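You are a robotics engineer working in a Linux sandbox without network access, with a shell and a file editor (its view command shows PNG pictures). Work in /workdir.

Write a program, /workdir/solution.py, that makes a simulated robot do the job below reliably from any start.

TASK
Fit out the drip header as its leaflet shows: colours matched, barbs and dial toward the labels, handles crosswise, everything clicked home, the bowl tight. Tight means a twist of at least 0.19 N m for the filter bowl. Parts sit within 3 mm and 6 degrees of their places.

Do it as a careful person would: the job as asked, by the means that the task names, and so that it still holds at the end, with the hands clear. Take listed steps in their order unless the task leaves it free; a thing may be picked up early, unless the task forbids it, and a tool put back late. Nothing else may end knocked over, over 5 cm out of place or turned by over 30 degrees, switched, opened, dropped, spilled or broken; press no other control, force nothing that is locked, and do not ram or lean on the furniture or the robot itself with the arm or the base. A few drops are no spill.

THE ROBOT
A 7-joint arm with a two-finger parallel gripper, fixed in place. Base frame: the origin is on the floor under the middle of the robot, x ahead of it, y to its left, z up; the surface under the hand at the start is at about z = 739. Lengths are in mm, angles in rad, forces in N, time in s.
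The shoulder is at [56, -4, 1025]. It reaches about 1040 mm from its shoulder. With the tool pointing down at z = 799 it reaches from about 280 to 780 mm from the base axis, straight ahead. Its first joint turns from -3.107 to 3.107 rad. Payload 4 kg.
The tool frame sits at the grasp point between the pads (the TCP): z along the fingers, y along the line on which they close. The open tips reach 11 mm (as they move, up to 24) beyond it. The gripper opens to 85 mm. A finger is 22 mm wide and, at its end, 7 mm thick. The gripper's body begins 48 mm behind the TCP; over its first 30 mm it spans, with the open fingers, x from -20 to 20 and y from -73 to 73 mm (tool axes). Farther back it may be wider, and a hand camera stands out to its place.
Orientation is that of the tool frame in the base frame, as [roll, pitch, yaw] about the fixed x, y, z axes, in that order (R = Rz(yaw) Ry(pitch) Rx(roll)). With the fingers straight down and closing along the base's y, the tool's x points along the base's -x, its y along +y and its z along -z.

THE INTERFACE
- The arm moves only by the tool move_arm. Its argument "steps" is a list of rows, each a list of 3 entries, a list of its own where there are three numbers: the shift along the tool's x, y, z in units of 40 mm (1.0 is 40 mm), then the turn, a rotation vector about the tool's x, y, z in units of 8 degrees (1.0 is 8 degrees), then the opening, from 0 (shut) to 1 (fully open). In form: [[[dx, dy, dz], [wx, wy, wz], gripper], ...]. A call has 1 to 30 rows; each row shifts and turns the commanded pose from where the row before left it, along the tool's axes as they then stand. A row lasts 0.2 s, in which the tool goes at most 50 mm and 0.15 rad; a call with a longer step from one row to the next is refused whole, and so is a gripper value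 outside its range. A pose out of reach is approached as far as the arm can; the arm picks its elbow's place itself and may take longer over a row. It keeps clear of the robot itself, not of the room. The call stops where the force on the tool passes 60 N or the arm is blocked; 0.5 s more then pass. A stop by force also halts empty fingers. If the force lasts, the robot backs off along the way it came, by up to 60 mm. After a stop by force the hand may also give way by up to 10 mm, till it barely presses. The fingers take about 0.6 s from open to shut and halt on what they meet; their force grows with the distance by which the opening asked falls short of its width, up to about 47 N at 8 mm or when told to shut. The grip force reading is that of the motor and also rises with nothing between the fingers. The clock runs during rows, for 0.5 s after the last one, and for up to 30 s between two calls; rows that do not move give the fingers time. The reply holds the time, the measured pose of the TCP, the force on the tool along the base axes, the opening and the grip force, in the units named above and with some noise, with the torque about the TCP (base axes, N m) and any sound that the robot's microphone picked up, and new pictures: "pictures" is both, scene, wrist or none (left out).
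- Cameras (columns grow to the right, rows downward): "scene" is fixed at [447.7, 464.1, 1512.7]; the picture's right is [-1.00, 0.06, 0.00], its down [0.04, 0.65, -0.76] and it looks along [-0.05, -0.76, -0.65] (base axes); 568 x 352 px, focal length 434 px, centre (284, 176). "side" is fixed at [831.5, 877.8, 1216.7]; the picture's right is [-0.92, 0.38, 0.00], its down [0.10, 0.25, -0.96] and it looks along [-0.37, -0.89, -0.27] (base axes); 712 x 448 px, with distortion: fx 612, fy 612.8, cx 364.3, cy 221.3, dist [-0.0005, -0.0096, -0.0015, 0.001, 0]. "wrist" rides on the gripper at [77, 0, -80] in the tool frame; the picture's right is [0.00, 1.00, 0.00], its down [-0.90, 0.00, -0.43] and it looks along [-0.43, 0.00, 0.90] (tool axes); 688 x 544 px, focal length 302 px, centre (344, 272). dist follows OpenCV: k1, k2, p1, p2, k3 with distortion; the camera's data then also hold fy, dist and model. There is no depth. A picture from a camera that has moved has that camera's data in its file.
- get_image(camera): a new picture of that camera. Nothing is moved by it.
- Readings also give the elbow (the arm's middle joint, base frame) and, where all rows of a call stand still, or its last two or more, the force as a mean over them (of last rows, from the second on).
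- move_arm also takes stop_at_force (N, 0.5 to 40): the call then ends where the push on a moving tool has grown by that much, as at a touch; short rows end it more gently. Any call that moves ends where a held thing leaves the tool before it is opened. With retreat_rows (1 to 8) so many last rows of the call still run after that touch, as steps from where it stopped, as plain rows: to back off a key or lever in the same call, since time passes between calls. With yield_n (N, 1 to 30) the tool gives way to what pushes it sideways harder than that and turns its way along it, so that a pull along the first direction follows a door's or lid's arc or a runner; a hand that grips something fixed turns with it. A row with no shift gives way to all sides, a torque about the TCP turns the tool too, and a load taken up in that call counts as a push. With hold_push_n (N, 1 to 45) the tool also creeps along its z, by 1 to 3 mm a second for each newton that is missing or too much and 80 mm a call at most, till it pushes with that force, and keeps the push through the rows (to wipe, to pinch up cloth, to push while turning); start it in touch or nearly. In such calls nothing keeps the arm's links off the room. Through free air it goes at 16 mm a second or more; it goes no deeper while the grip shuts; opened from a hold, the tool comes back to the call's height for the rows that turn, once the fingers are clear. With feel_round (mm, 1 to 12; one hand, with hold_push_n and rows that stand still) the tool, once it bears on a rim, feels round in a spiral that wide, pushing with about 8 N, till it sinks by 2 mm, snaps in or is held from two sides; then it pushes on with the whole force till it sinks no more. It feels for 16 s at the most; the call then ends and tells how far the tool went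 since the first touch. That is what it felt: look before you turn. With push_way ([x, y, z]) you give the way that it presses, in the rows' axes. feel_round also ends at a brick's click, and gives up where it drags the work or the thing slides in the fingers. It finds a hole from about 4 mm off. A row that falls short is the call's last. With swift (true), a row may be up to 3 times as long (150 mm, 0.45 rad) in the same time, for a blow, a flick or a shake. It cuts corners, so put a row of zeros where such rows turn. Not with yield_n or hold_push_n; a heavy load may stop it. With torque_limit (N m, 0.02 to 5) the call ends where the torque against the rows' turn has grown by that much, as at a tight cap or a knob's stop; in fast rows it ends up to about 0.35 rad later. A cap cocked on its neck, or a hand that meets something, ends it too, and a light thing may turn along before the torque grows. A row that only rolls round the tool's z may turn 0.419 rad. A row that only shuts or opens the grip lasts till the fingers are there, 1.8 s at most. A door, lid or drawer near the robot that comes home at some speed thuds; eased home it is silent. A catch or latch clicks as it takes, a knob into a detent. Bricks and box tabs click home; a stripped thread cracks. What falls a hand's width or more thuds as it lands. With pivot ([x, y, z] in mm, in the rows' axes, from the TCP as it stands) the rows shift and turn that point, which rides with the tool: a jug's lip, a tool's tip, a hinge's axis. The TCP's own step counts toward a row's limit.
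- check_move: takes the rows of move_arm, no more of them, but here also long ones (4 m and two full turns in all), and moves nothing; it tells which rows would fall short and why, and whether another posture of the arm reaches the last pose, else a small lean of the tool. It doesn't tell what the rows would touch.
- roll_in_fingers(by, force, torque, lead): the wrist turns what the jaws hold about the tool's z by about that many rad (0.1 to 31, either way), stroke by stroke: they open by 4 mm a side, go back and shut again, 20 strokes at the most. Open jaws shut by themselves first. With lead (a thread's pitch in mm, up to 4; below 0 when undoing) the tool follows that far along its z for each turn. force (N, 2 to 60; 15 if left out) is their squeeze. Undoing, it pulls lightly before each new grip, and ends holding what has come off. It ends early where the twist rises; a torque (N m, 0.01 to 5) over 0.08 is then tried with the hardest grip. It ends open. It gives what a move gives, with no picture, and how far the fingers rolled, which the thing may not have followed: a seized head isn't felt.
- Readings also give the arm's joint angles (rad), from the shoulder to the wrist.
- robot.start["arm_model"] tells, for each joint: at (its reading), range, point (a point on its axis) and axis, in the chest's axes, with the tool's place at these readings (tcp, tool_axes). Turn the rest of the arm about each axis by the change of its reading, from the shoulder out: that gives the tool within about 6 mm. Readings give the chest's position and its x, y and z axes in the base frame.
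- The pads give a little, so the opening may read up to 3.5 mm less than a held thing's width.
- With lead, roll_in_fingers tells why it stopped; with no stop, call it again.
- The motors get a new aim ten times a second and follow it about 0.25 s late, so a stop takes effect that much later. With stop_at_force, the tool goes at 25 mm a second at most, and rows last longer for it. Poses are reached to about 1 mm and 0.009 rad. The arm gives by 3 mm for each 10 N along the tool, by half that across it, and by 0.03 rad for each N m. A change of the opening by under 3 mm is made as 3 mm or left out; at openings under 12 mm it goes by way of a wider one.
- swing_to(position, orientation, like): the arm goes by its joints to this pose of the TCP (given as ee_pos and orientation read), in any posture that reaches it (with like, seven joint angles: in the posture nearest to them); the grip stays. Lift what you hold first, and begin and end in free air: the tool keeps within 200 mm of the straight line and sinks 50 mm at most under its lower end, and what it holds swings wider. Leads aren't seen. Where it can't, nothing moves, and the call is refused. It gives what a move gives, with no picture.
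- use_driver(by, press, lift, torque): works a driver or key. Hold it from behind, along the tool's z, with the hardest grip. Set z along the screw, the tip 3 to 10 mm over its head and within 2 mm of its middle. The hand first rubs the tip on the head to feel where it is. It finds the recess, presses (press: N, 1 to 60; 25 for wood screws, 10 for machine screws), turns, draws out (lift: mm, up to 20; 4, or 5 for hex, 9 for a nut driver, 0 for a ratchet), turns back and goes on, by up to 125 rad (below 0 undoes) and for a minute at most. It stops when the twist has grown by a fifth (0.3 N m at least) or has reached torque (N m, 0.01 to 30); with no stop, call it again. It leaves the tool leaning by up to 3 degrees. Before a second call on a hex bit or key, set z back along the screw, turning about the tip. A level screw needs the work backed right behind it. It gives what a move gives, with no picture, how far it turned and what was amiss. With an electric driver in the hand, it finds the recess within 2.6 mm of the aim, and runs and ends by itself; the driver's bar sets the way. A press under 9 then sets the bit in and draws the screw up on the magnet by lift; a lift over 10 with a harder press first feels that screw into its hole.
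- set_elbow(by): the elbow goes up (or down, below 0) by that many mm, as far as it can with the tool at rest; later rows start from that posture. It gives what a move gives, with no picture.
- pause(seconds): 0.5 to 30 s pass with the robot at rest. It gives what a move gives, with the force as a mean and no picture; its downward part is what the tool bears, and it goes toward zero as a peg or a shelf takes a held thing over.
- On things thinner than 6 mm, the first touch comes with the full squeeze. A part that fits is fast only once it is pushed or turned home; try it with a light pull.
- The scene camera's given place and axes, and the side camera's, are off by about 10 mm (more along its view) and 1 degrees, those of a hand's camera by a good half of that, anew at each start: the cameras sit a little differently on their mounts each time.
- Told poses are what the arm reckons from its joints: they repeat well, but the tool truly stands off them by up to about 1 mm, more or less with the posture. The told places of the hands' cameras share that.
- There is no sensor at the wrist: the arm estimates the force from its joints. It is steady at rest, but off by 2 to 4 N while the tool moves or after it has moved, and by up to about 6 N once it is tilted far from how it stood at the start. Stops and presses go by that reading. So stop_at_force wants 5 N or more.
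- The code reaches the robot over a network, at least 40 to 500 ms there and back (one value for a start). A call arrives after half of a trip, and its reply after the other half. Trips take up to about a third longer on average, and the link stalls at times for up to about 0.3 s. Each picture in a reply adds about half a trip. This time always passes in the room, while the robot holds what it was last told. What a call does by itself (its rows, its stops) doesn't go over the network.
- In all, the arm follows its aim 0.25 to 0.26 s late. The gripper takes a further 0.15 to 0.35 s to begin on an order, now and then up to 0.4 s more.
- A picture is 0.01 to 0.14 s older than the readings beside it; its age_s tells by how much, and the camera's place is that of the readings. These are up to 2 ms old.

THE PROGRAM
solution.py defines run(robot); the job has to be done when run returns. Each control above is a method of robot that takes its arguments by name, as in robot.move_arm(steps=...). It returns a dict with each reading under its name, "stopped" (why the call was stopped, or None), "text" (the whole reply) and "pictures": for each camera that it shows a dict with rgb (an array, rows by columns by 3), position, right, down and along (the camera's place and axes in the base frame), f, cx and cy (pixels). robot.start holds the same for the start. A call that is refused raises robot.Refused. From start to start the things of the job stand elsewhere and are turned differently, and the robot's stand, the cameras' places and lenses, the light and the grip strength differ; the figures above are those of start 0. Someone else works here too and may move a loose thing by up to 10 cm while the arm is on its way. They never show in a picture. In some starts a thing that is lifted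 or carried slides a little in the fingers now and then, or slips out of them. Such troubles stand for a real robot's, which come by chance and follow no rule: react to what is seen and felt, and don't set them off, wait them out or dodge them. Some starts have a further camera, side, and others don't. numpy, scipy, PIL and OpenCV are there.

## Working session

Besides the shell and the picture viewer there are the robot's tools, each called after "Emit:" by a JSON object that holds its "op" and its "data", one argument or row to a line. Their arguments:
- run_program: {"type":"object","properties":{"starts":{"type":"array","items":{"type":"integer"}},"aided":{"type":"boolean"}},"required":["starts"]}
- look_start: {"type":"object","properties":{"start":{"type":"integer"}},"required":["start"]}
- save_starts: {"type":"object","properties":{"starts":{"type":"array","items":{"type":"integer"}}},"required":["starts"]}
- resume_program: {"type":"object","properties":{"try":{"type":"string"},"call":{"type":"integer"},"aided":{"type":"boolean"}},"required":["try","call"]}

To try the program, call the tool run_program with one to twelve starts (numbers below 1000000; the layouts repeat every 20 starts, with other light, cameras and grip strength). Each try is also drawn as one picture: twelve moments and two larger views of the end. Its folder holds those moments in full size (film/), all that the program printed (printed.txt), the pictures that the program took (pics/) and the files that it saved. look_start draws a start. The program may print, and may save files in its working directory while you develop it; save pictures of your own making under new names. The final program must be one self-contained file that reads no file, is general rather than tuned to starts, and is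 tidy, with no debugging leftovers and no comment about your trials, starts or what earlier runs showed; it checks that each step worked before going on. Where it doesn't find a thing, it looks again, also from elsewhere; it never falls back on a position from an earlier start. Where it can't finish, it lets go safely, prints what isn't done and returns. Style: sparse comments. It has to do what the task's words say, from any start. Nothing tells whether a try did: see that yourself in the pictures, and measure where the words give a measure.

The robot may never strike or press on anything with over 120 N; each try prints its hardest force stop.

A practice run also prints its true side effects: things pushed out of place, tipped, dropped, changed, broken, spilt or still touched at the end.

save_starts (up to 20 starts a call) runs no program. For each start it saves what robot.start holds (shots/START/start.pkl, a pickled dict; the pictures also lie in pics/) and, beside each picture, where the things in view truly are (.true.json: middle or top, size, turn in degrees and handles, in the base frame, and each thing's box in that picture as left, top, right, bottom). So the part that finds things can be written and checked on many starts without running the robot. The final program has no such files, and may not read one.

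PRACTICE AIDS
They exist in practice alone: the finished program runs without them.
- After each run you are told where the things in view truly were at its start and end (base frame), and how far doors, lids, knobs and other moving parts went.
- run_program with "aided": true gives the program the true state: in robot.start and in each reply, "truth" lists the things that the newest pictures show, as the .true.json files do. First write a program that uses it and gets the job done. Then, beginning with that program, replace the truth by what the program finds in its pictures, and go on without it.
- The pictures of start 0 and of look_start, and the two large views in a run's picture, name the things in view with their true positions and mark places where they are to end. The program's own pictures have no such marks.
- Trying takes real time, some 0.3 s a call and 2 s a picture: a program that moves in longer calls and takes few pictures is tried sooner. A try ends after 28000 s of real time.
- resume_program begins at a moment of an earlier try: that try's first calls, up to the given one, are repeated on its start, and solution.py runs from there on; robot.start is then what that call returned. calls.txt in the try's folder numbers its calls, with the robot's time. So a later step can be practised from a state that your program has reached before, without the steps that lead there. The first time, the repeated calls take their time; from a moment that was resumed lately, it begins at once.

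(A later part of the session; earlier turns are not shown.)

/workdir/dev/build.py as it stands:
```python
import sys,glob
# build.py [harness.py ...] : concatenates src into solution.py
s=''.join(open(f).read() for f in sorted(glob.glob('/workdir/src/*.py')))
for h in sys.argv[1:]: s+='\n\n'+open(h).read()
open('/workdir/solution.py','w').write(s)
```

```bash
cd /workdir && cat src/55_pilot.py src/60_survey.py src/65_plan.py
```

```text
class Pilot:
    """Takes the hand from place to place past what the scene holds, and takes its pictures."""

    def __init__(self, robot):
        self.robot, self.arm = robot, Arm(robot)
        self.model = self.arm.model
        self.column = rod(60, TABLE - 50, self.model.shoulder[2] + 60, 'print', 12).at(pose(t=self.model.shoulder * [1, 1, 0]))
        self.eye, self.scene, self.watching = MOUNT, None, False
        self.held, self.hold = None, None  # the part in the fingers, and its pose in the tool's frame

    def picture(self, *without):
        """A new view, from which the scene takes what has changed; these things are left to the caller."""
        if self.held:
            self.held.put(self.arm.tool @ self.hold)
        view = View(self.robot.get_image(camera='wrist')['pictures']['wrist'], self.arm.gap, self.eye, self.scene)
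        if self.watching:
            self.scene.update(view, self.held, *without)
        return view

    def obstacles(self, *without):
        return [self.column] + (self.scene.solids(*without) + self.scene.bounds if self.scene else [])

    def load(self):
        """Balls round the hand and what it holds."""
        balls = hand_balls(round(self.arm.gap))
        if self.held:
            balls = np.vstack([balls, np.column_stack([apply(self.hold, self.held.balls[:, :3]), self.held.balls[:, 3]])])
        return balls

    def legs(self, a, b):
        """Postures from one to another, close enough for the robot to swing straight from each to the next."""
        path = np.array([self.model.forward(q)[:3, 3] for q in np.linspace(a, b, 7)])
        stray = np.linalg.norm(path - np.linspace(path[0], path[-1], 7), axis=1).max()
        if stray < 150 and path[:, 2].min() > path[[0, -1], 2].min() - 35:
            return [b]
        return self.legs(a, (a + b) / 2) + self.legs((a + b) / 2, b)

    def route(self, joints):
        """How far to rise first, and the postures to swing through to end over this one, clear of everything."""
        balls, solids, goal = self.load(), self.obstacles(self.held), self.model.forward(joints)

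        def clear(q):
            T = self.model.forward(q)
            return (apply(T, balls[:, :3])[:, 2] - balls[:, 3]).min() > TABLE + 55 and clearance(T, balls, solids) > room

        def passable(a, b):
            key, count = (room, *a, *b), int(np.abs((b - a) * [9, 9, 8, 7, 4, 5, 2]).sum() * 3) + 3
            if key not in tried:
                tried[key] = all(clear(a + (b - a) * (k * 0.618 % 1)) for k in range(1, count))
            return tried[key]

        detours, tried = [(0, [])], {}
        for tuck, swerve in itertools.product((0.3, 0.55, 0.8), (0, 0.35, -0.35, 0.7, -0.7)):
            via = (self.arm.joints + joints) / 2 + [swerve, -tuck, 0, 0.3 * tuck, 0, 0.7 * tuck, 0]
            detours.append((500 * (tuck + abs(swerve)), [via.clip(*(self.model.range + [0.1, -0.1]).T)]))
        for room in (14, 4):
            starts, ends = ({lift: q for lift in (0, 30, 60, 100, 150, 210, 290)
                             if (q := self.model.track(low, shifted(T, lift * EZ))) is not None and clear(q)}
                            for low, T in ((self.arm.joints, self.arm.tool), (joints, goal)))
            for up, down, (_, via) in sorted(itertools.product(starts, ends, detours), key=lambda way: way[0] + way[1] + way[2][0]):
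                way = [starts[up], *via, ends[down]]
                if all(map(clear, via)) and all(passable(a, b) for a, b in zip(way, way[1:])):
                    return up, [q for a, b in zip(way, way[1:]) for q in self.legs(a, b)]
        raise Trouble('there is no free way there')

    def glide(self, joints, splits=3):
        """Goes to a posture by the joints: in rows where they end in that posture or no swing is to be had."""
        start = q = self.arm.joints
        path = np.array([self.model.forward(q)[:3, 3] for q in np.linspace(start, joints, 7)])
        change, stride = np.abs(joints - start), 22 if self.held else 36
        count = int(max(6 * np.linalg.norm(np.diff(path, axis=0), axis=1).max() / stride, np.linalg.norm(change) / 0.13)) + 1
        poses = [self.model.forward(q) for q in np.linspace(start, joints, count + 1)[1:]]
        if not all((q := self.model.track(q, T)) is not None for T in poses) or np.abs(q - joints).max() > 0.2:
            with contextlib.suppress(Trouble):
                return self.arm.swing(joints)
            if splits and change.max() > 0.5:
                return self.glide((start + joints) / 2, splits - 1) and self.glide(joints, splits - 1)
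        return self.arm.follow(poses)

    def travel(self, joints):
        goal, (up, way) = self.model.forward(joints), self.route(joints)
        if not ((not up or self.arm.rise(up, 35)) and all(self.glide(q) for q in way)
                and (np.linalg.norm(goal[:3, 3] - self.arm.tool[:3, 3]) < 5 or self.arm.line(goal, 30))):
            raise Trouble(f'the arm stopped on its way: {self.arm.stopped}')

    def go_look(self, spot, target, roll=None):
        """Aims the camera at the target from as near this spot as is easy, with the last joint near the roll if given."""
        inward = unit((self.model.shoulder + 520 * unit((spot - self.model.shoulder) * [1, 1, 0]) - spot) * [1, 1, 0])
        poses, costs = [], []
        for pull, lift, yaw in itertools.product(range(0, 320, 40), (0, 60, 140), np.arange(12) * np.pi / 6):
            origin = spot + pull * inward + lift * EZ
            poses.append(frame(target - origin, level(yaw), origin) @ turn(-13 * DEG, EX) @ inv(self.eye))
            costs.append(pull / 60 + lift / 50)
        q, strain = self.model.postures(np.array(poses))
        cost = strain + np.array(costs)[:, None] + 0.15 * np.abs(q - self.arm.joints).max(-1)
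        if roll is not None:
            cost += (q[..., 6] - roll) ** 2
        solids, balls = self.obstacles(self.held), self.load()
        for k in np.argsort(cost.min(1))[:np.isfinite(cost.min(1)).sum()]:
            joints = self.model.track(q[k, cost[k].argmin()], poses[k])
            if joints is not None and clearance(poses[k], balls, solids) > 20:
                return self.travel(joints)
        raise Trouble('there is no place to look from')

    def look(self, spot, target, roll=None, *without):
        """A list with the view from there; it is empty if the arm does not get there."""
        try:
            self.go_look(spot, target, roll)
        except Trouble:
            return []
        return [self.picture(*without)]


CLOSE_LOOKS = [((40, -90, 260), (120, -30, 15), 1.4), ((160, -140, 260), (160, -40, 15), 0.0),
               ((290, -90, 260), (210, -30, 15), -1.4)]
WIDE_LOOKS = [((x, y, 390), (x, y, 0), 0.0) for x, y in ((530, -160), (530, 150), (170, 130), (-190, 150), (-190, -160), (170, -190))]


def first_sight(pilot):
    """A rough pose of the header and its labels' colours, from the start's pictures or else by looking round."""
    pictures = pilot.robot.start['pictures']
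    for name in sorted(pictures, key=lambda name: name != 'wrist'):
        if spotted := spot_header(View(pictures[name], pilot.arm.gap, MOUNT)):
            return spotted
    foot = pilot.model.shoulder * [1, 1, 0]
    for far, bearing in itertools.product((500, 620), (0, 0.45, -0.45, 0.9)):
        for view in pilot.look(foot + 400 * level(bearing) + (TABLE + 420) * EZ, foot + far * level(bearing) + TABLE * EZ, 0.0):
            if spotted := spot_header(view):
                return spotted
    raise Trouble('the header is not to be seen')


def survey(pilot):
    """Finds the header, the camera's true place, the leaflet and the things on the table."""
    header, colours = first_sight(pilot)
    pilot.scene, views = Scene(header, colours), []
    for attempt in range(3):
        for spot, target, roll in CLOSE_LOOKS + WIDE_LOOKS:
            views += pilot.look(apply(header, spot + np.array([20, -30, 25]) * attempt), apply(header, target), roll)
        fitted = calibrate(views, colours)
        if fitted and fitted[2] > 0.65:
            break
    else:
        raise Trouble('the camera could not be lined up with the header')
    header, pilot.eye, _ = fitted
    pilot.scene = scene = Scene(header, colours)
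    scene.white = np.median([view.white for view in views], 0)
    for view in views:
        view.set_eye(pilot.eye)
        view.balance(scene)
    if (leaflet := find_leaflet(views, header)) is not None:
        scene.leaflet = LEAFLET.at(leaflet)
    for thing in scene.things:
        score, T = scene.search(thing, views)
        thing.put(T if score > thing.least else None, EXPECTED)
    pilot.watching = True


def vantage(scene, thing, shoulder, tried):
    """A place for the camera from which much of the thing shows, on another side of it than those tried."""
    points = apply(thing.pose, thing.balls[:, :3])
    solids = [solid for solid in scene.solids(thing) if solid.distance(thing.last) < 150]

    def cost(spot):
        hidden = np.min([solid.crossing(spot, points) for solid in solids], 0, initial=np.inf) < 0.95
        known = sum(np.exp(-(angle_between(spot - thing.last, other - thing.last) / 0.7) ** 2) for other in tried)
        return 2 * np.mean(hidden) + 3 * known + max(abs(np.hypot(*(spot - shoulder)[:2]) - 470) - 130, 0) / 100

    return min((thing.last + 140 * level(k * np.pi / 6) + 180 * EZ for k in range(12)), key=cost)


def study(pilot, thing):
    """Looks at a thing from several sides to learn how it lies; it is lost if the views don't bear it out."""
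    scene, first, views, tried = pilot.scene, thing.pose, [], []
    for _ in range(5):
        tried.append(vantage(scene, thing, pilot.model.shoulder, tried))
        views += pilot.look(tried[-1], thing.last, None, thing)
        score, T = scene.search(thing, views, [first] if thing.pose is first else [first, thing.pose])
        thing.put(T if score > 0.15 else first)
        if sum(np.linalg.norm(view.origin - thing.last) < 340 for view, _ in scene.sights(thing, thing.pose, views)) > 2:
            break
    if isinstance(thing, Part):
        score, T = scene.study(thing, views, (score, T))
    missed = sum(np.linalg.norm(miss[:3, 3] - thing.last) < thing.radius + 25 for miss in thing.misses)
    real = score > min(thing.least + 0.12 * missed, 0.62)
    if not real:
        thing.mirages.append(thing.last)
    thing.put(T if real else None, STUDIED)


def find(pilot, thing):
    """Makes sure of where a thing is: where it seemed to be, or else anywhere on the table."""
    header, looks = pilot.scene.header, []
    start = pilot.arm.tool[:3, 3] if thing.last is None else thing.last
    for lean, roll, least in (((0, 0, 0), 0.0, 0.25), ((60, 90, -80), 1.2, 0.1), ((-60, -70, -80), -1.2, -0.1)):
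        wide = [(apply(header, np.add(spot, lean)), apply(header, target), roll, least) for spot, target, _ in WIDE_LOOKS]
        looks += sorted(wide, key=lambda look: np.linalg.norm(look[1] - start))
    while thing.pose is None or thing.lead == GLIMPSED:
        if thing.pose is not None:
            study(pilot, thing)
            continue
        if not looks:
            thing.mirages, thing.misses = [], []
            raise Stuck(f'the {thing} is nowhere to be seen')
        *look, least = looks.pop(0)
        score, T = pilot.scene.search(thing, pilot.look(*look, thing))
        thing.put(T if score > least else None, GLIMPSED)


HOVER = 75.0
STROKE = 36.0
Place = collections.namedtuple('Place', 'cost goal opening')
# A final plan ends in the part's seat; the others only bring it into a better position.
Plan = collections.namedtuple('Plan', 'cost part grasp place final')


def tilt_of(poses):
    return np.arccos(np.clip(-poses[..., 2, 2], -1, 1))


def ways_out(T, lift):
    """A pose of the tool, the one straight above it, and the one behind it."""
    return T, pose(t=lift * EZ) @ T, backed(T, HOVER)


def strain_at(model, poses, lift):
    return np.max([model.postures(T)[1] for T in ways_out(poses, lift)], 0).min(1)


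def glancing(picks):
    """The cost of the camera's looking flatly at what the fingers reach for."""
    return 4 * (1 + picks[..., 2, :3] @ unit(HOVER * EZ - MOUNT[:3, 3])) ** 2


class Goals:
    """Poses of one tilt for a part, each with a cost; the hand should lean less than the slant there."""

    def __init__(self, pilot, part, options, slant=60 * DEG, final=False):
        self.pilot, self.part, self.slant, self.final = pilot, part, slant, final
        self.poses, self.costs = np.array([T for T, _ in options]), np.array([cost for _, cost in options])
        self.solids, self.rooms = pilot.obstacles(part), {}
        self.lift = pilot.scene.lift(part, self.poses[0])

    def lean_cost(self, grasp):
        T = self.poses[0] @ grasp.tool
        fits = tilt_of(T) < self.slant + 30 * DEG and over_table(T, grasp.width) > 1.2
        return (tilt_of(T) / self.slant) ** 2 if fits else np.inf

    def open_to(self, T, width, lift):
        """Whether the arm can get to this pose and away from it."""
        ways = ways_out(T, lift)
        return (all(clearance(way, hand_balls(width + 12), self.solids) > 6 for way in ways[1:])
                and self.pilot.model.easiest(*ways) is not None)

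    def place(self, grasp, budget=np.inf):
        """The cheapest place within the budget that this grasp can put the part in, or None."""
        tools, best = self.poses @ grasp.tool, None
        costs = self.lean_cost(grasp) + self.costs + strain_at(self.pilot.model, tools, self.lift)
        for k in np.argsort(costs)[:24]:
            if costs[k] + 0.1 >= budget:
                break
            key = (grasp.width, *tools[k, :3, :3].round(2).flat, *tools[k, :3, 3].round())
            tight, opening = self.rooms[key] = self.rooms.get(key) or hand_room(tools[k], grasp.width, self.solids)
            if costs[k] + tight < budget and self.open_to(tools[k], grasp.width, self.lift):
                budget = costs[k] + tight
                best = Place(budget, self.poses[k], opening)
        return best

    def plan(self, budget=30.0):
        """The cheapest plan within the budget that takes the part from where it is to one of the goals, or None."""
        part, model, best = self.part, self.pilot.model, None
        options = [(grasp, lean) for grasp in grasps(part) if (lean := self.lean_cost(grasp)) + grasp.cost < budget]
        if not options:
            return None
        picks = part.pose @ np.array([grasp.approach for grasp, _ in options])
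        costs = [grasp.cost for grasp, _ in options] + 0.5 * (tilt_of(picks) / (50 * DEG)) ** 4 + glancing(picks)
        costs += strain_at(model, picks, HOVER)
        for miss in part.misses:
            costs += 5 * (np.abs((picks - miss)[:, :3] / [0.3, 0.3, 0.3, 25]).max((1, 2)) < 1)
        bounds = costs + [lean for _, lean in options] + self.costs.min()
        for k in np.argsort(bounds):
            grasp = options[k][0]
            if bounds[k] + 0.15 >= budget or len(self.rooms) > 2500:
                break
            tight = hand_room(picks[k], grasp.width, self.solids)[0]
            if bounds[k] + tight + 0.15 < budget and slips_on(grasp, part):
                place = self.place(grasp, budget - costs[k] - tight)
                if place and self.open_to(picks[k], grasp.width, HOVER):
                    budget = costs[k] + tight + place.cost
                    best = Plan(budget, part, grasp, place, self.final)
        return best


def free_spots(pilot, part, near):
    """A few spots on the table with room round them and in easy reach, with their costs."""
    scene = pilot.scene
    spots = apply(scene.header, [(x, y, 0) for x in range(-440, 760, 30) for y in range(-270, 420, 30)])
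    spots = spots[scene.on_table(spots, 70)] * [1, 1, 0] + TABLE * EZ
    low, high = (np.min([solid.distance(spots + height * EZ) for solid in pilot.obstacles(part)], 0) for height in (10, 190))
    costs = (np.linalg.norm(spots - near, axis=1) + np.linalg.norm(spots - scene.seat(part)[:3, 3], axis=1)) / 500
    costs += np.maximum(75 - low, 0) / 20 + np.maximum(130 - high, 0) / 30 + np.where(low > part.radius + 8, 0, 100)
    costs += strain_at(pilot.model, np.array([frame(-EZ, np.cross(EZ, spot), spot + 40 * EZ) for spot in spots]), HOVER)
    chosen = []
    for k in np.argsort(costs):
        if all(np.linalg.norm(spots[k] - spot) > 80 for spot, _ in chosen):
            chosen.append((spots[k], costs[k] - costs.min()))
        if len(chosen) == 5:
            break
    return chosen


def table_goals(pilot, part, T, spots):
    """Goals on the table in which the part is tilted as at this pose, and from which it is easy to turn upright."""
    options = [(part.on_spot(turn(k * np.pi / 6) @ T, spot), cost) for spot, cost in spots for k in range(12)]
    if T[2, 2] < 0.7:
        solids, balls, k = pilot.obstacles(part), hand_balls(60), 2 if T[2, 2] > -0.7 else 1
        picks = np.array([frame(-P[:3, k] - EZ, np.cross(EZ, P[:3, k]), apply(P, part.middle)) for P, _ in options])
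        later = strain_at(pilot.model, picks, HOVER) + [4 / max(clearance(pick, balls, solids), 0.4) for pick in picks]
        options = [(P, cost + min(extra, 10)) for (P, cost), extra in zip(options, later)]
    return Goals(pilot, part, options)


def plan_for(pilot, part):
    """The best next move for a part: into its seat, upright, or to where there is more room."""
    seat, spots = pilot.scene.seat(part), free_spots(pilot, part, part.last)
    count, up, weary, ways = part.turns or 24, part.pose[2, 2], 8 * min(part.moves, 3), []
    if up > 0.95 or not isinstance(part, Tap):
        ways.append((0.0, Goals(pilot, part, [(seat @ turn(2 * np.pi * k / count), 0) for k in range(count)], part.slant, True)))
    if up < 0.95 and part.stands:
        ways.append((2.5, table_goals(pilot, part, np.eye(4), spots)))
    elif up < 0.95:
        ways.append((2.5, Goals(pilot, part, [(seat @ turn(k * np.pi / 12), abs(k) / 30) for k in range(-12, 12)], 32 * DEG)))
    if up < 0.95:
        ways += [(3.0 if up < -0.3 else 6.0 + weary, table_goals(pilot, part, part.resting(rest, 0, EZ), spots)) for rest in part.lays]
    ways.append(((3.0 if up > 0.95 else 6.0) + weary, table_goals(pilot, part, part.settled(part.pose), spots)))
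    best, budget = None, 45.0
    for extra, goals in ways:
        if extra < budget and (plan := goals.plan(budget - extra)):
            best, budget = plan._replace(cost=plan.cost + extra), plan.cost + extra
    return best


def plan_room_for(pilot, part, budget):
    """A move of a loose neighbour after which the part has a plan within the budget, or None."""
    for other in sorted(pilot.scene.near(part.last, 130, part), key=lambda other: np.linalg.norm(other.last - part.last)):
        with other.taken_away():
            freed = plan_for(pilot, part)
        if freed and freed.cost < budget:
            spots = free_spots(pilot, other, other.last)
            spots = [(spot, cost) for spot, cost in spots if np.linalg.norm(spot - part.last) > 130] or spots
            if plan := table_goals(pilot, other, other.settled(other.pose), spots).plan():
                return plan
    return None


def plan_sweep(pilot, part):
    """Where the shut fingertips start, and the way they go, to push a cramped part into the open; or None."""
    solids, balls, floor = pilot.obstacles(part), hand_balls(0), apply(part.pose, part.corners)[:, 2].min()
    walls = [solid for solid in solids if solid.corners[:, 2].max() > floor + 4]

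    def room(by):
        return clearance(shifted(part.pose, by), part.balls, walls, 40)

    def free(T, among):
        return clearance(T, balls, among, 5) > 1.5

    ways = [(room(STROKE * way) - room(0), way) for way in map(level, np.arange(24) * np.pi / 12)
            if min(room(far * way) for far in (5, 12, 22, STROKE)) > min(room(0), 0) - 1
            and pilot.scene.on_table(part.last + 2 * STROKE * way, 30)]
    leans = [-EZ] + [np.sin(tilt) * level(k * np.pi / 4) - np.cos(tilt) * EZ for tilt in (0.3, 0.6, 0.9) for k in range(8)]
    tools = np.array([backed(frame(lean, level(k * np.pi / 6), part.last), fingertip(0)) for lean in leans for k in range(12)])
    tools[:, 2, 3] += floor + 2.5 - lowest(tools, balls)
    costs = strain_at(pilot.model, tools, HOVER) + (tilt_of(tools) / 0.6) ** 2
    options = [(cost + abs(aside) * 3 - gain / 5, T, way, aside) for cost, T in zip(costs, tools) if cost < 8
               for gain, way in ways for aside in (0, 0.35, -0.35) if gain > 3]
    for _, T, way, aside in sorted(options, key=lambda option: option[0]):
        T = shifted(T, aside * part.radius * np.cross(EZ, way))
        if not free(T, solids) or free(T, part.solids):
            continue
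        while not free(shifted(T, way), part.solids):
            T = shifted(T, -2 * way)
        if (all(free(shifted(T, far * way), solids) for far in (0, 20, STROKE))
                and all(free(backed(T, by), solids + part.solids) for by in (8, 20, 40, HOVER))
                and pilot.model.easiest(*ways_out(T, HOVER), shifted(T, STROKE * way)) is not None):
            return T, STROKE * way
    return None
```

```bash
cd /workdir && cat src/70_job.py
```

```text
class Hand:
    """Picks parts up, carries them and puts them in place, watching and feeling each step."""

    def __init__(self, pilot):
        self.pilot, self.arm, self.model, self.scene = pilot, pilot.arm, pilot.model, pilot.scene
        self.grasp = self.gap = self.imprint = None

    def go_near(self, T, lift, end):
        """Travels to a pose near T, in a posture from which T and the ways out of it can be reached."""
        joints = self.model.easiest(*ways_out(T, lift))
        if joints is None or (joints := self.model.track(joints, end)) is None:
            raise Trouble('it is out of reach')
        self.pilot.travel(joints)

    def move(self, T, stride=25.0, **options):
        if not self.arm.line(T, stride, **options):
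            raise Trouble(f'the arm stopped: {self.arm.stopped}')

    def follow(self, part, T, view, afresh):
        """Finds the part in a near view; the tool pose T as it has moved with the part, or None if that is far."""
        before = part.pose
        if afresh:
            self.scene.review(part, view)
        elif (found := self.scene.polish(part, before, [view], 1.0))[0] > part.least - 0.25:
            part.put(found[1])
        twist = rotvec(part.pose[:3, :3] @ before[:3, :3].T)
        if part.lead == GLIMPSED or part.apart(before, part.pose) > 12 or np.linalg.norm(twist) > 0.25:
            return None
        return pose(t=apply(part.pose, part.middle)) @ turn(twist[2]) @ pose(t=-apply(before, part.middle)) @ T

    def pick(self, part, grasp):
        """Lifts the part; False if it does not lie as was thought."""
        T = part.pose @ grasp.approach
        part.misses.append(T)
        self.arm.opening = (hand_room(T, grasp.width, self.pilot.obstacles(part))[1] or 85) / 85
        self.go_near(T, HOVER, backed(T, HOVER))
        if (T := self.follow(part, T, self.pilot.picture(part), True)) is None:
            return False
        T = shifted(T, max(1.2 - over_table(T, grasp.width), 0) * EZ)
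        opening = hand_room(T, grasp.width, self.pilot.obstacles(part), 0.3)[1]
        if opening is None:
            return False
        self.arm.opening = opening / 85
        self.move(backed(T, 40))
        self.move(T, 6, stop_at_force=10)
        self.arm.settle(T)
        if (T := self.follow(part, T, self.pilot.picture(part), False)) is None:
            raise Trouble(f'the {part} has moved')
        self.arm.settle(shifted(T, (self.arm.tool[2, 3] - T[2, 3]) * EZ), 1.0)
        self.arm.set_gap(0)
        if not -5 < self.arm.gap - grasp.width < 2.5:
            self.arm.set_gap(opening)
            raise Trouble(f'the fingers missed the {part}')
        hold = inv(self.arm.tool) @ part.pose @ grasp.approach @ inv(grasp.tool)
        hold[1, 3] -= apply(hold, part.middle)[1]
        self.pilot.held, self.pilot.hold, self.grasp, self.gap = part, hold, grasp, self.arm.gap
        self.imprint = Imprint(self.pilot.picture(), part, hold, grasp.width)
        self.move(shifted(self.arm.tool, 20 * EZ), 8)
        self.move(shifted(self.arm.tool, (HOVER - 20) * EZ))
        part.misses, part.mirages = [], []
        return True

    def sweep(self, part, T, stroke):
        """Pushes a part along with the shut fingertips."""
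        self.arm.set_gap(0)
        self.go_near(T, HOVER, backed(T, HOVER))
        self.move(backed(T, 35))
        self.move(T, 5, stop_at_force=8)
        self.arm.line(shifted(T, stroke), 3, stop_at_force=12)
        part.put(shifted(part.pose, self.arm.tool[:3, 3] - T[:3, 3]), GLIMPSED)
        self.move(T, 8)
        self.back_off()

    def holding(self):
        return self.pilot.held is not None and self.arm.gap > self.grasp.width - 7

    def check_hold(self):
        """Notes how the part has slid in the fingers since they shut."""
        part = self.pilot.held
        if not self.holding():
            raise Trouble('it has slipped out of the fingers')
        if self.imprint:
            view = self.pilot.picture()
            sights = [(view, self.scene.solids(part) + self.scene.labels + view.fingers)]
            self.pilot.hold = self.imprint.find(view, lambda hold: self.scene.judge(part, view.tool @ hold, sights)[0])
            if self.pilot.hold is None or abs(self.arm.gap - self.gap) > 2.5:
                self.pilot.hold, self.imprint = self.imprint.hold, None
                raise Trouble('it has turned in the fingers')

    def carry(self, goal):
        """Brings the held part over its goal."""
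        part = self.pilot.held
        T, lift = goal @ inv(self.pilot.hold), self.scene.lift(part, goal)
        self.go_near(T, lift, shifted(T, lift * EZ))
        self.check_hold()
        T = goal @ inv(self.pilot.hold)
        if clearance(T, hand_balls(self.grasp.width), self.pilot.obstacles(part)) < -2 or over_table(T, self.grasp.width) < -5:
            raise Trouble(f'the {part} has slid too far in the fingers')
        self.move(shifted(T, lift * EZ))

    def foot(self):
        return (self.arm.tool @ self.pilot.hold)[2, 3] - TABLE

    def lower(self, goal, slow_from, force):
        """Takes the held part down to just under this pose, till it bears on something."""
        T = goal @ inv(self.pilot.hold)
        start = self.arm.tool[2, 3] - T[2, 3]
        heights = [*np.arange(start, slow_from, -5.0)[1:], *np.arange(min(start, slow_from), -4, -2.0)]
        self.arm.follow([shifted(T, height * EZ) for height in heights], stop_at_force=force)
        if not self.holding():
            raise Trouble('it has slipped out of the fingers')

    def down(self):
        return (-self.arm.tool[2, :3]).tolist()

    def push(self, force):
        """Pushes straight down. The loaded arm bends outward, so the rows take the tool as far inward."""
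        arm, held = self.arm, min(force, 45)
        T = shifted(arm.tool, 0.11 * (held - arm.force[2]) * unit((self.model.shoulder - arm.tool[:3, 3]) * [1, 1, 0]))
        arm.follow([between(arm.tool, T, 0.5)] + [T] * 5, hold_push_n=held, push_way=self.down())
        if force > held:
            arm.line(shifted(arm.tool, -0.6 * (force - held) * EZ), 1)

    def set_down(self, place):
        """Sets the held part down and lets it go."""
        part, goal = self.pilot.held, place.goal
        for force in (7, 12):
            self.lower(goal, 8, force)
            if self.foot() < goal[2, 3] - TABLE + 3:
                break
        landed = self.imprint and abs(self.foot() + TABLE - goal[2, 3]) < 5
        self.let_go(goal, place.opening)
        part.lead = EXPECTED if landed else GLIMPSED
        self.back_off()

    def enter(self, goal):
        """Sets the held part into its seat, feeling for the hole where it meets the rim."""
        part = self.pilot.held
        for width in (3, 6):
            above = shifted(goal, (part.over - part.seat + 10) * EZ) @ inv(self.pilot.hold)
            if self.arm.line(above, 10, stop_at_force=12):
                self.arm.settle(above)
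            self.lower(goal, part.rim - part.seat + 4, part.drag + 8)
            if self.is_in(goal, part.depths[0]):
                return
            self.arm.rest(2, hold_push_n=part.drag + part.feel, push_way=self.down(), feel_round=width)
            if self.is_in(goal, part.depths[1]):
                return
            self.push(5)
            self.move(shifted(self.arm.tool, (part.over + 15 - self.foot()) * EZ), 10)
            self.check_hold()
        raise Trouble(f'the {part} does not go in')

    def is_in(self, goal, depth):
        if not self.holding():
            raise Trouble('it has slipped out of the fingers')
        return np.hypot(*(self.arm.tool @ self.pilot.hold - goal)[:2, 3]) < 8 and self.foot() < self.pilot.held.rim - depth

    def push_home(self, part, forces):
        """Pushes down ever harder till the part clicks or something gives way, and eases off again."""
        start, gap = self.arm.tool, self.arm.gap

        def over():
            return ((part.clicks and self.arm.clicked) or np.hypot(*(self.arm.tool - start)[:2, 3]) > 4
                    or abs(self.arm.gap - gap) > 2.5 or (self.pilot.held and self.foot() < part.seat - 4))

        for force in forces:
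            for _ in range(4):
                before = self.arm.tool[2, 3]
                if not over():
                    self.push(force)
                if before - self.arm.tool[2, 3] < 3.5:
                    break
        self.push(5)

    def let_go(self, T, opening):
        """Opens the fingers on a part that then rests at this pose."""
        self.arm.set_gap(opening)
        self.pilot.held.put(T)
        self.pilot.held = None

    def back_off(self):
        self.move(backed(self.arm.tool, 25), 8)
        self.move(backed(self.arm.tool, HOVER - 25))

    def reach_down(self, part, height, gap):
        """Goes over a seated part; returns the tool pose with the fingertips at this height on its axis."""
        tip, solids = apply(part.pose, (0, 0, height)), self.pilot.obstacles(part)
        for lean in np.arange(0, 36, 3) * DEG:
            way_in = unit((tip - self.model.shoulder) * [1, 1, 0]) * np.sin(lean) - EZ * np.cos(lean)
            tools = np.array([backed(frame(way_in, level(k * np.pi / 6), tip), fingertip(gap)) for k in range(12)])
            costs = strain_at(self.model, tools, 45) + [hand_room(T, gap, solids)[0] for T in tools]
            if costs.min() < 3:
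                self.arm.opening = gap / 85
                self.go_near(tools[costs.argmin()], 45, backed(tools[costs.argmin()], 45))
                return tools[costs.argmin()]
        raise Trouble(f'the top of the {part} is out of reach')

    def press(self, part, extra):
        """Presses a seated part down with the fingertips; returns how high its foot then stands."""
        T = self.reach_down(part, part.height - part.stem, part.press_gap)
        self.arm.set_gap(part.press_gap)
        self.move(shifted(T, 20 * EZ))
        self.arm.settle(shifted(T, 20 * EZ))
        self.arm.line(shifted(T, -8 * EZ), 2, stop_at_force=7)
        self.push_home(part, [force + extra for force in part.presses])
        foot = apply(self.arm.tool, (0, 0, fingertip(part.press_gap) - 1.3))[2] - part.height + part.stem - TABLE
        self.move(shifted(self.arm.tool, 50 * EZ))
        return foot

    def slip_over(self, T, opening):
        """Brings the open fingers round a seated part."""
        self.arm.opening = opening / 85
        self.go_near(T, HOVER, backed(T, HOVER))
        self.move(backed(T, 35))
        self.move(T, 6, stop_at_force=10)
        self.arm.settle(T)

    def straighten(self, cartridge, force):
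        """Sets a cartridge upright in its bore by gripping it one way and then the other, and pushes it down."""
        tip = apply(self.scene.seat(cartridge), (0, 0, cartridge.rim - cartridge.seat + 6))
        T = backed(frame(-EZ, np.cross(tip - self.model.shoulder, EZ), tip), fingertip(14))
        self.slip_over(T, 30)
        self.arm.set_gap(0)
        self.arm.set_gap(30)
        T = T @ turn(np.pi / 2)
        self.move(T)
        self.arm.settle(T)
        self.arm.set_gap(0)
        if gripped := self.arm.gap > 8:
            self.push_home(cartridge, [force])
        self.arm.set_gap(30)
        self.back_off()
        if not gripped:
            raise Trouble(f'the {cartridge} is not in its seat')

    def square(self, part, grasp, angle):
        """Turns a seated part about its axis."""
        T = part.pose @ grasp.approach
        opening = hand_room(T, grasp.width, self.pilot.obstacles(part))[1]
        self.slip_over(T, opening)
        self.arm.set_gap(0)
        self.arm.line(part.pose @ turn(angle) @ inv(part.pose) @ self.arm.tool, torque_limit=0.5)
        self.arm.set_gap(opening)
        part.put(part.pose @ turn(angle))

    def screw(self, bowl):
        """Turns the bowl down its thread, after a turn back if it has jammed before; True once it is tight."""
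        T = self.reach_down(bowl, bowl.height - 30, 72)
        self.move(T, 6, stop_at_force=10)
        self.arm.settle(T)
        if bowl.home:
            self.arm.call('roll_in_fingers', by=-5.0, force=45, torque=3 * TIGHT, lead=-3)
        tight = False
        for _ in range(4):
            self.arm.call('roll_in_fingers', by=25.0, force=30, torque=TIGHT, lead=3)
            if tight := 'twist' in (self.arm.stopped or ''):
                break
        self.arm.set_gap(76)
        self.back_off()
        return tight


TIGHT = 0.45
TRIES, STALLS = 20, 3  # moves for one part, and attempts to set it right before it is taken out again


class Job:
    """Works through the leaflet's steps."""

    def __init__(self, pilot):
        self.pilot, self.arm, self.scene, self.hand = pilot, pilot.arm, pilot.scene, Hand(pilot)
        self.busy = None  # the part that the hand is at

    def inspect(self, part, views):
        """Measures how a part stands in its seat, in these views and those that show how it is turned."""
        top = apply(self.scene.header, (part.x, 0, 110))
        for side in part.sides:
            views = views + self.pilot.look(apply(self.scene.header, (part.x, side, 270)), top, None, part)
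        score, T = self.scene.verify(part, views)
        if score > part.least - 0.1:
            part.put(T, EXPECTED)
        elif not (part.home and part.clicks):
            raise Trouble(f'the {part} is not seen in its seat')

    def leave(self, part):
        """Takes the open hand off a part in its seat, and judges whether it is fitted."""
        views = [self.pilot.picture(part)]
        self.hand.back_off()
        self.inspect(part, views + [self.pilot.picture(part)])
        part.fitted = part.home and self.scene.true_to_seat(part) and part.pose[2, 3] - TABLE < part.seat + 3.5

    def finish(self, part):
        """Drives home a part that stands in its seat, harder each time, and feels how high it then stands."""
        self.busy, self.arm.clicked, extra = part, False, 4 * part.stalls
        if isinstance(part, Bowl):
            part.home = self.hand.screw(part)
        elif isinstance(part, Cartridge):
            self.hand.straighten(part, 28 + extra)
        high = self.hand.press(part, extra) - part.seat
        if part.clicks:
            part.home |= self.arm.clicked or (high < 0.5 and part.stalls == STALLS - 1)
        elif not isinstance(part, Bowl):
            part.home = high < 1.7 + 0.3 * part.stalls
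        if not (part.home and -3.5 < high < 2.5):
            part.stalls = min(part.stalls + 1, STALLS - (isinstance(part, Bowl) and part.home))
            raise Trouble(f'the {part} does not go home')
        if part.turns:
            self.inspect(part, [self.pilot.picture(part)])
        else:
            part.put(self.scene.seat(part))
        part.fitted = self.scene.true_to_seat(part)

    def square(self, plan):
        self.busy = part = plan.part
        part.stalls += 1
        self.hand.square(part, plan.grasp, -self.scene.twist(part))
        self.leave(part)

    def carry_out(self, plan):
        part, goal, hand = plan.part, plan.place.goal, self.hand
        self.busy = part
        if not hand.pick(part, plan.grasp):
            return
        part.home, part.stalls = False, 0
        hand.carry(goal)
        if not self.scene.in_seat(part, goal):
            part.moves += 1
            hand.set_down(plan.place)
            return
        self.arm.clicked = False
        hand.enter(goal)
        hand.push_home(part, part.pushes if plan.final else ())
        high = hand.foot() - part.seat
        part.home = self.arm.clicked if part.clicks else isinstance(part, Pack) and abs(high) < 2.5
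        hand.let_go(shifted(goal, np.clip(high, 0, part.rim - part.seat) * EZ), plan.place.opening)
        self.leave(part)

    def advance(self, part):
        """Makes one move toward fitting a part, once all things that may have moved are found again."""
        self.busy = None
        for thing in self.scene.things:
            if thing.pose is not None and thing is not part:
                with contextlib.suppress(Trouble):
                    find(self.pilot, thing)
        find(self.pilot, part)
        seated = self.scene.in_seat(part, part.pose) and part.stalls < STALLS
        if seated and self.scene.true_to_seat(part):
            return self.finish(part)
        plan = plan_for(self.pilot, part)
        if seated and plan and plan.final and abs(self.scene.twist(part)) < 30 * DEG:
            return self.square(plan)
        if not plan or plan.cost > 14:
            plan = plan_room_for(self.pilot, part, plan.cost - 5 if plan else 25) or plan
        if plan:
            return self.carry_out(plan)
        self.busy = part
        if sweep := plan_sweep(self.pilot, part):
            return self.hand.sweep(part, *sweep)
        raise Stuck(f'there is no way to take hold of the {part}')

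    def recover(self):
        """Frees the hand after a step has failed; what it still holds goes down on the table."""
        pilot, arm, hand, part = self.pilot, self.arm, self.hand, self.pilot.held
        for _ in range(2):
            if hand.holding():
                with contextlib.suppress(Trouble):
                    return self.put_aside(part)
        if pilot.held:
            if hand.holding():
                arm.line(shifted(arm.tool, (TABLE - lowest(arm.tool, pilot.load())) * EZ), 4, stop_at_force=7)
            hand.let_go(self.scene.landing(part, arm.tool @ pilot.hold), hand.grasp.width + 12)
            part.moves = 0
        if self.busy:
            self.busy.lead = GLIMPSED
        if lowest(arm.tool, pilot.load()) < TABLE + 55 or clearance(arm.tool, pilot.load(), self.scene.solids()) < 20:
            arm.line(backed(arm.tool, 50), 10, stop_at_force=25)
        return None

    def put_aside(self, part):
        hand = self.hand
        if hand.foot() < part.over + 15:
            hand.move(shifted(self.arm.tool, (part.over + 15 - hand.foot()) * EZ), 10)
        hand.check_hold()
        T, spots = self.arm.tool @ self.pilot.hold, free_spots(self.pilot, part, self.arm.tool[:3, 3])
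        for rest in [part.settled(T)] + [part.resting(rest, 0, EZ) for rest in part.rests]:
            if place := table_goals(self.pilot, part, rest, spots).place(hand.grasp._replace(tool=inv(self.pilot.hold))):
                part.moves = 0
                hand.carry(place.goal)
                return hand.set_down(place)
        raise Trouble(f'there is no place for the {part}')

    def fit(self, parts):
        """Fits the parts of one step, in any order; one that gives trouble waits for the others."""
        waiting, tries = list(parts), collections.Counter()
        while waiting:
            part = waiting[0]
            tries[part] += 1
            try:
                self.advance(part)
            except Trouble as trouble:
                print(f'{part}: {trouble}')
                self.recover()
                tries[part] += TRIES // 4 * isinstance(trouble, Stuck)
                waiting = waiting[1:] + [part]
            waiting = [part for part in waiting if not part.fitted and tries[part] < TRIES]
        return all(part.fitted for part in parts)

    def do(self):
        for thing in self.scene.things:
            with contextlib.suppress(Trouble):
                find(self.pilot, thing)
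        for _, parts in itertools.groupby(self.scene.parts, type):
            if not self.fit(list(parts)):
                break


def run(robot):
    pilot = Pilot(robot)
    try:
        survey(pilot)
        Job(pilot).do()
    except Trouble as trouble:
        print(trouble)
    with contextlib.suppress(Trouble):
        pilot.arm.set_gap(85 if pilot.held else pilot.arm.gap)
        pilot.arm.rise(60)
    undone = [str(part) for part in pilot.scene.parts if not part.fitted] if pilot.scene else ['any part']
    print('Not fitted: ' + ', '.join(undone) if undone else 'The drip header is fitted out.')
```

```bash
cd /workdir && python3 dev/build.py && wc solution.py && tail -15 solution.py && grep -n "truth\|pickle\|open(\|import" solution.py | head -20; ls runs | tail -12; ls runs/022_start65 | head; ls runs/022_start65/film
```

```text
  2260  14586 114270 solution.py
                break


def run(robot):
    pilot = Pilot(robot)
    try:
        survey(pilot)
        Job(pilot).do()
    except Trouble as trouble:
        print(trouble)
    with contextlib.suppress(Trouble):
        pilot.arm.set_gap(85 if pilot.held else pilot.arm.gap)
        pilot.arm.rise(60)
    undone = [str(part) for part in pilot.scene.parts if not part.fitted] if pilot.scene else ['any part']
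    print('Not fitted: ' + ', '.join(undone) if undone else 'The drip header is fitted out.')
5:import collections
6:import contextlib
7:import functools
8:import itertools
10:import cv2
11:import numpy as np
12:from scipy.linalg import block_diag
13:from scipy.ndimage import maximum_filter
14:from scipy.spatial import ConvexHull
15:from scipy.spatial.distance import cdist
16:from scipy.spatial.transform import Rotation
021_start61
021_start62
021_start63
021_start64
022_start65
022_start66
022_start67
022_start68
022_start69
022_start70
022_start71
022_start72
calls.txt
film
film.png
log.txt
pics
printed.txt
solution.py
state_126.pkl
state_151.pkl
state_178.pkl
00_0s.png
01_45s.png
02_108s.png
03_155s.png
04_217s.png
05_298s.png
06_456s.png
07_639s.png
08_840s.png
09_984s.png
10_1153s.png
11_1379s.png
```

View /workdir/start0/pics/000_side.png

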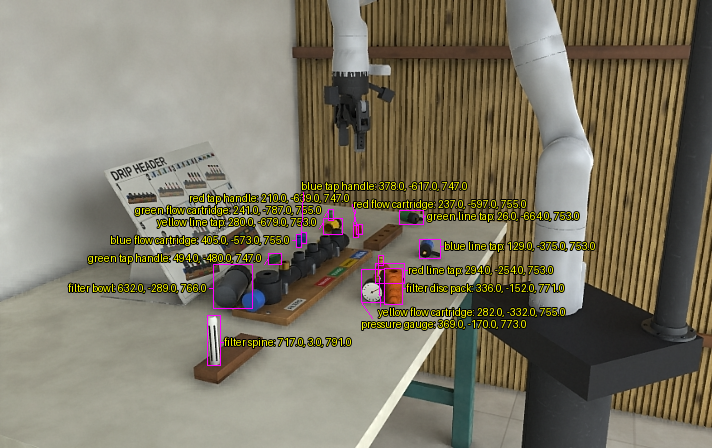

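```bash
cd /workdir && ls pics | head -20; ls runs | head -8; ls runs/001_start0/pics 2>/dev/null | head -30; ls /tmp/*.png | head -40
```

```text
002_start0
003_start1
003_start6
004_start0
004_start10
004_start13
004_start14
004_start5
/tmp/g0.png
/tmp/g1.png
/tmp/g2.png
/tmp/g3.png
/tmp/g4.png
/tmp/m.png
/tmp/m2.png
/tmp/scene.png
/tmp/side.png
/tmp/wrist.png
```

```bash
cd /workdir && ls runs/002_start0/pics runs/003_start1/pics | head -70; cat dev/mont.py | head -30
```

```text
runs/002_start0/pics:
000_scene.json
000_scene.png
000_side.json
000_side.png
000_wrist.json
000_wrist.png
002_wrist.json
002_wrist.png
005_wrist.json
005_wrist.png
007_wrist.json
007_wrist.png
009_wrist.json
009_wrist.png
012_wrist.json
012_wrist.png
014_wrist.json
014_wrist.png
016_wrist.json
016_wrist.png
019_wrist.json
019_wrist.png
021_wrist.json
021_wrist.png
023_wrist.json
023_wrist.png
026_wrist.json
026_wrist.png
029_wrist.json
029_wrist.png
032_wrist.json
032_wrist.png
034_wrist.json
034_wrist.png
037_wrist.json
037_wrist.png
039_wrist.json
039_wrist.png
041_wrist.json
041_wrist.png

runs/003_start1/pics:
000_scene.json
000_scene.png
000_side.json
000_side.png
000_wrist.json
000_wrist.png
002_wrist.json
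002_wrist.png
005_wrist.json
005_wrist.png
007_wrist.json
007_wrist.png
010_wrist.json
010_wrist.png
012_wrist.json
012_wrist.png
015_wrist.json
015_wrist.png
018_wrist.json
018_wrist.png
022_wrist.json
022_wrist.png
024_wrist.json
024_wrist.png
026_wrist.json
026_wrist.png
029_wrist.json
import sys,cv2,numpy as np
# mont.py out cols scale crop(x0,y0,x1,y1|-) gamma files...
out,cols,sc,crop,g=sys.argv[1],int(sys.argv[2]),float(sys.argv[3]),sys.argv[4],float(sys.argv[5])
ims=[]
for f in sys.argv[6:]:
    cr=crop
    if ':' in f: f,cr=f.split(':')
    im=cv2.imread(f)
    if cr!='-':
        x0,y0,x1,y1=map(int,cr.split(',')); im=im[y0:y1,x0:x1]
    im=(255*(im/255.)**g).astype(np.uint8)
    im=cv2.resize(im,None,fx=sc,fy=sc,interpolation=cv2.INTER_CUBIC if sc>1 else cv2.INTER_AREA)
    cv2.putText(im,f.split('/')[-1][:14],(4,14),0,0.5,(0,255,255),1)
    ims.append(im)
H=max(i.shape[0] for i in ims);W=max(i.shape[1] for i in ims)
ims=[cv2.copyMakeBorder(i,0,H-i.shape[0],0,W-i.shape[1],0) for i in ims]
while len(ims)%cols: ims.append(ims[0]*0)
cv2.imwrite(out,np.vstack([np.hstack(ims[i:i+cols]) for i in range(0,len(ims),cols)]))
```

```bash
cd /workdir && python3 dev/mont.py /tmp/m.png 6 0.33 - 1 runs/002_start0/pics/*_wrist.png
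```

```text
(no output)
```

View /tmp/m.png

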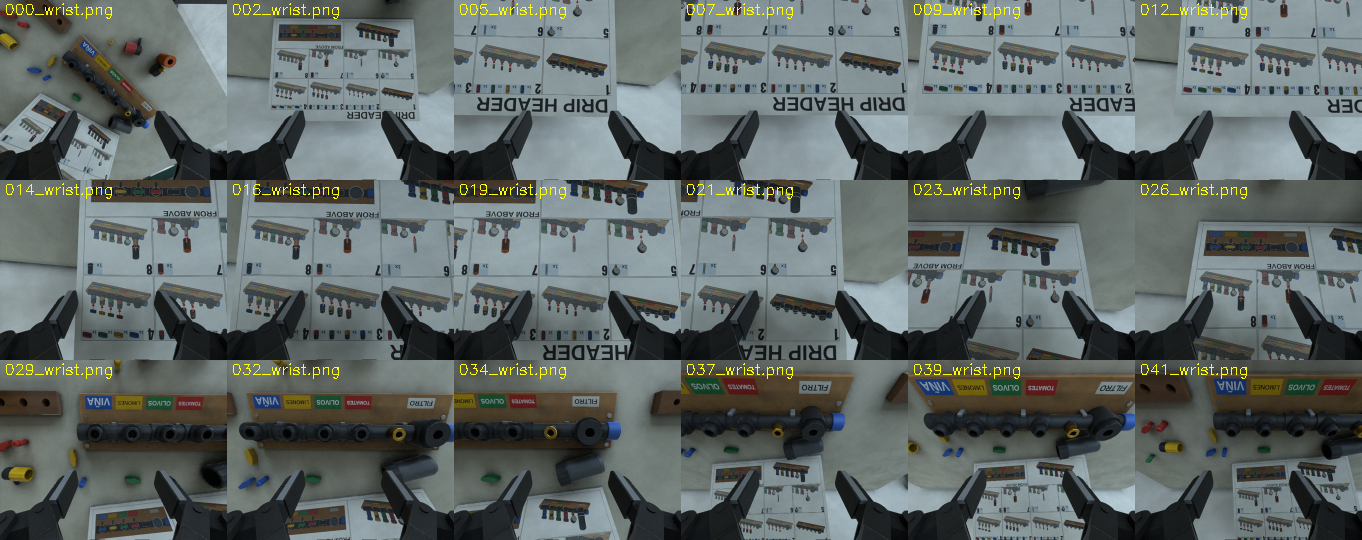

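```bash
cd /workdir && python3 -c "
import cv2,numpy as np
im=cv2.imread('runs/002_start0/pics/026_wrist.png')[100:290,170:688]
im=cv2.rotate(im,cv2.ROTATE_180)
im=(255*(im/255.)**0.6).astype(np.uint8)
cv2.imwrite('/tmp/m.png',cv2.resize(im,None,fx=2.6,fy=2.6,interpolation=cv2.INTER_CUBIC))"
```

```text
(no output)
```

View /tmp/m.png

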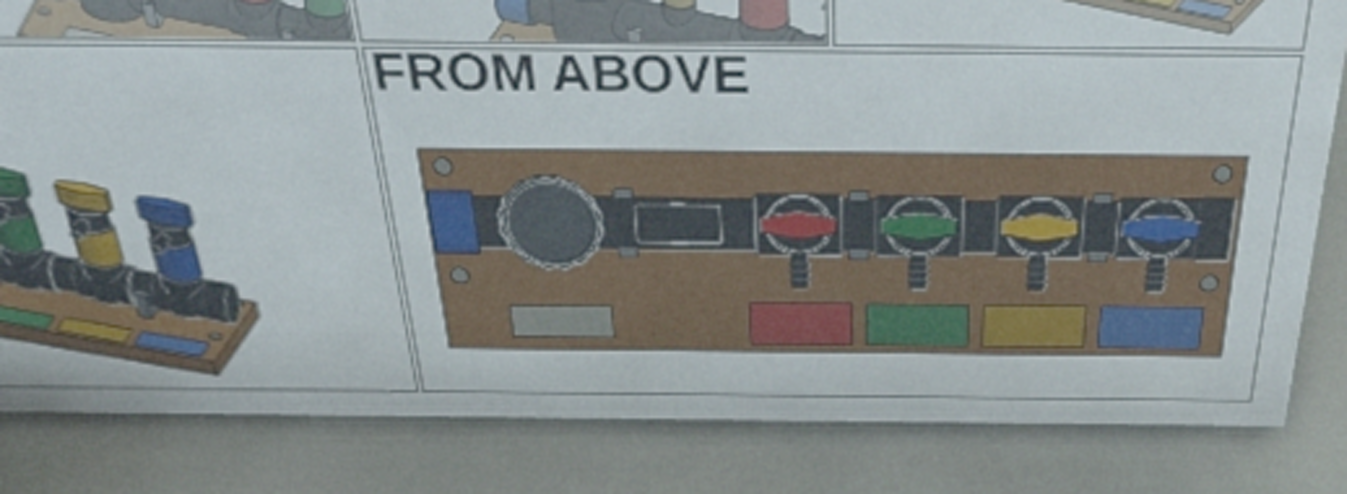

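```bash
cd /workdir && cp solution.py /workdir/dev/solution_v5_clean.py
```

```text
(no output)
```

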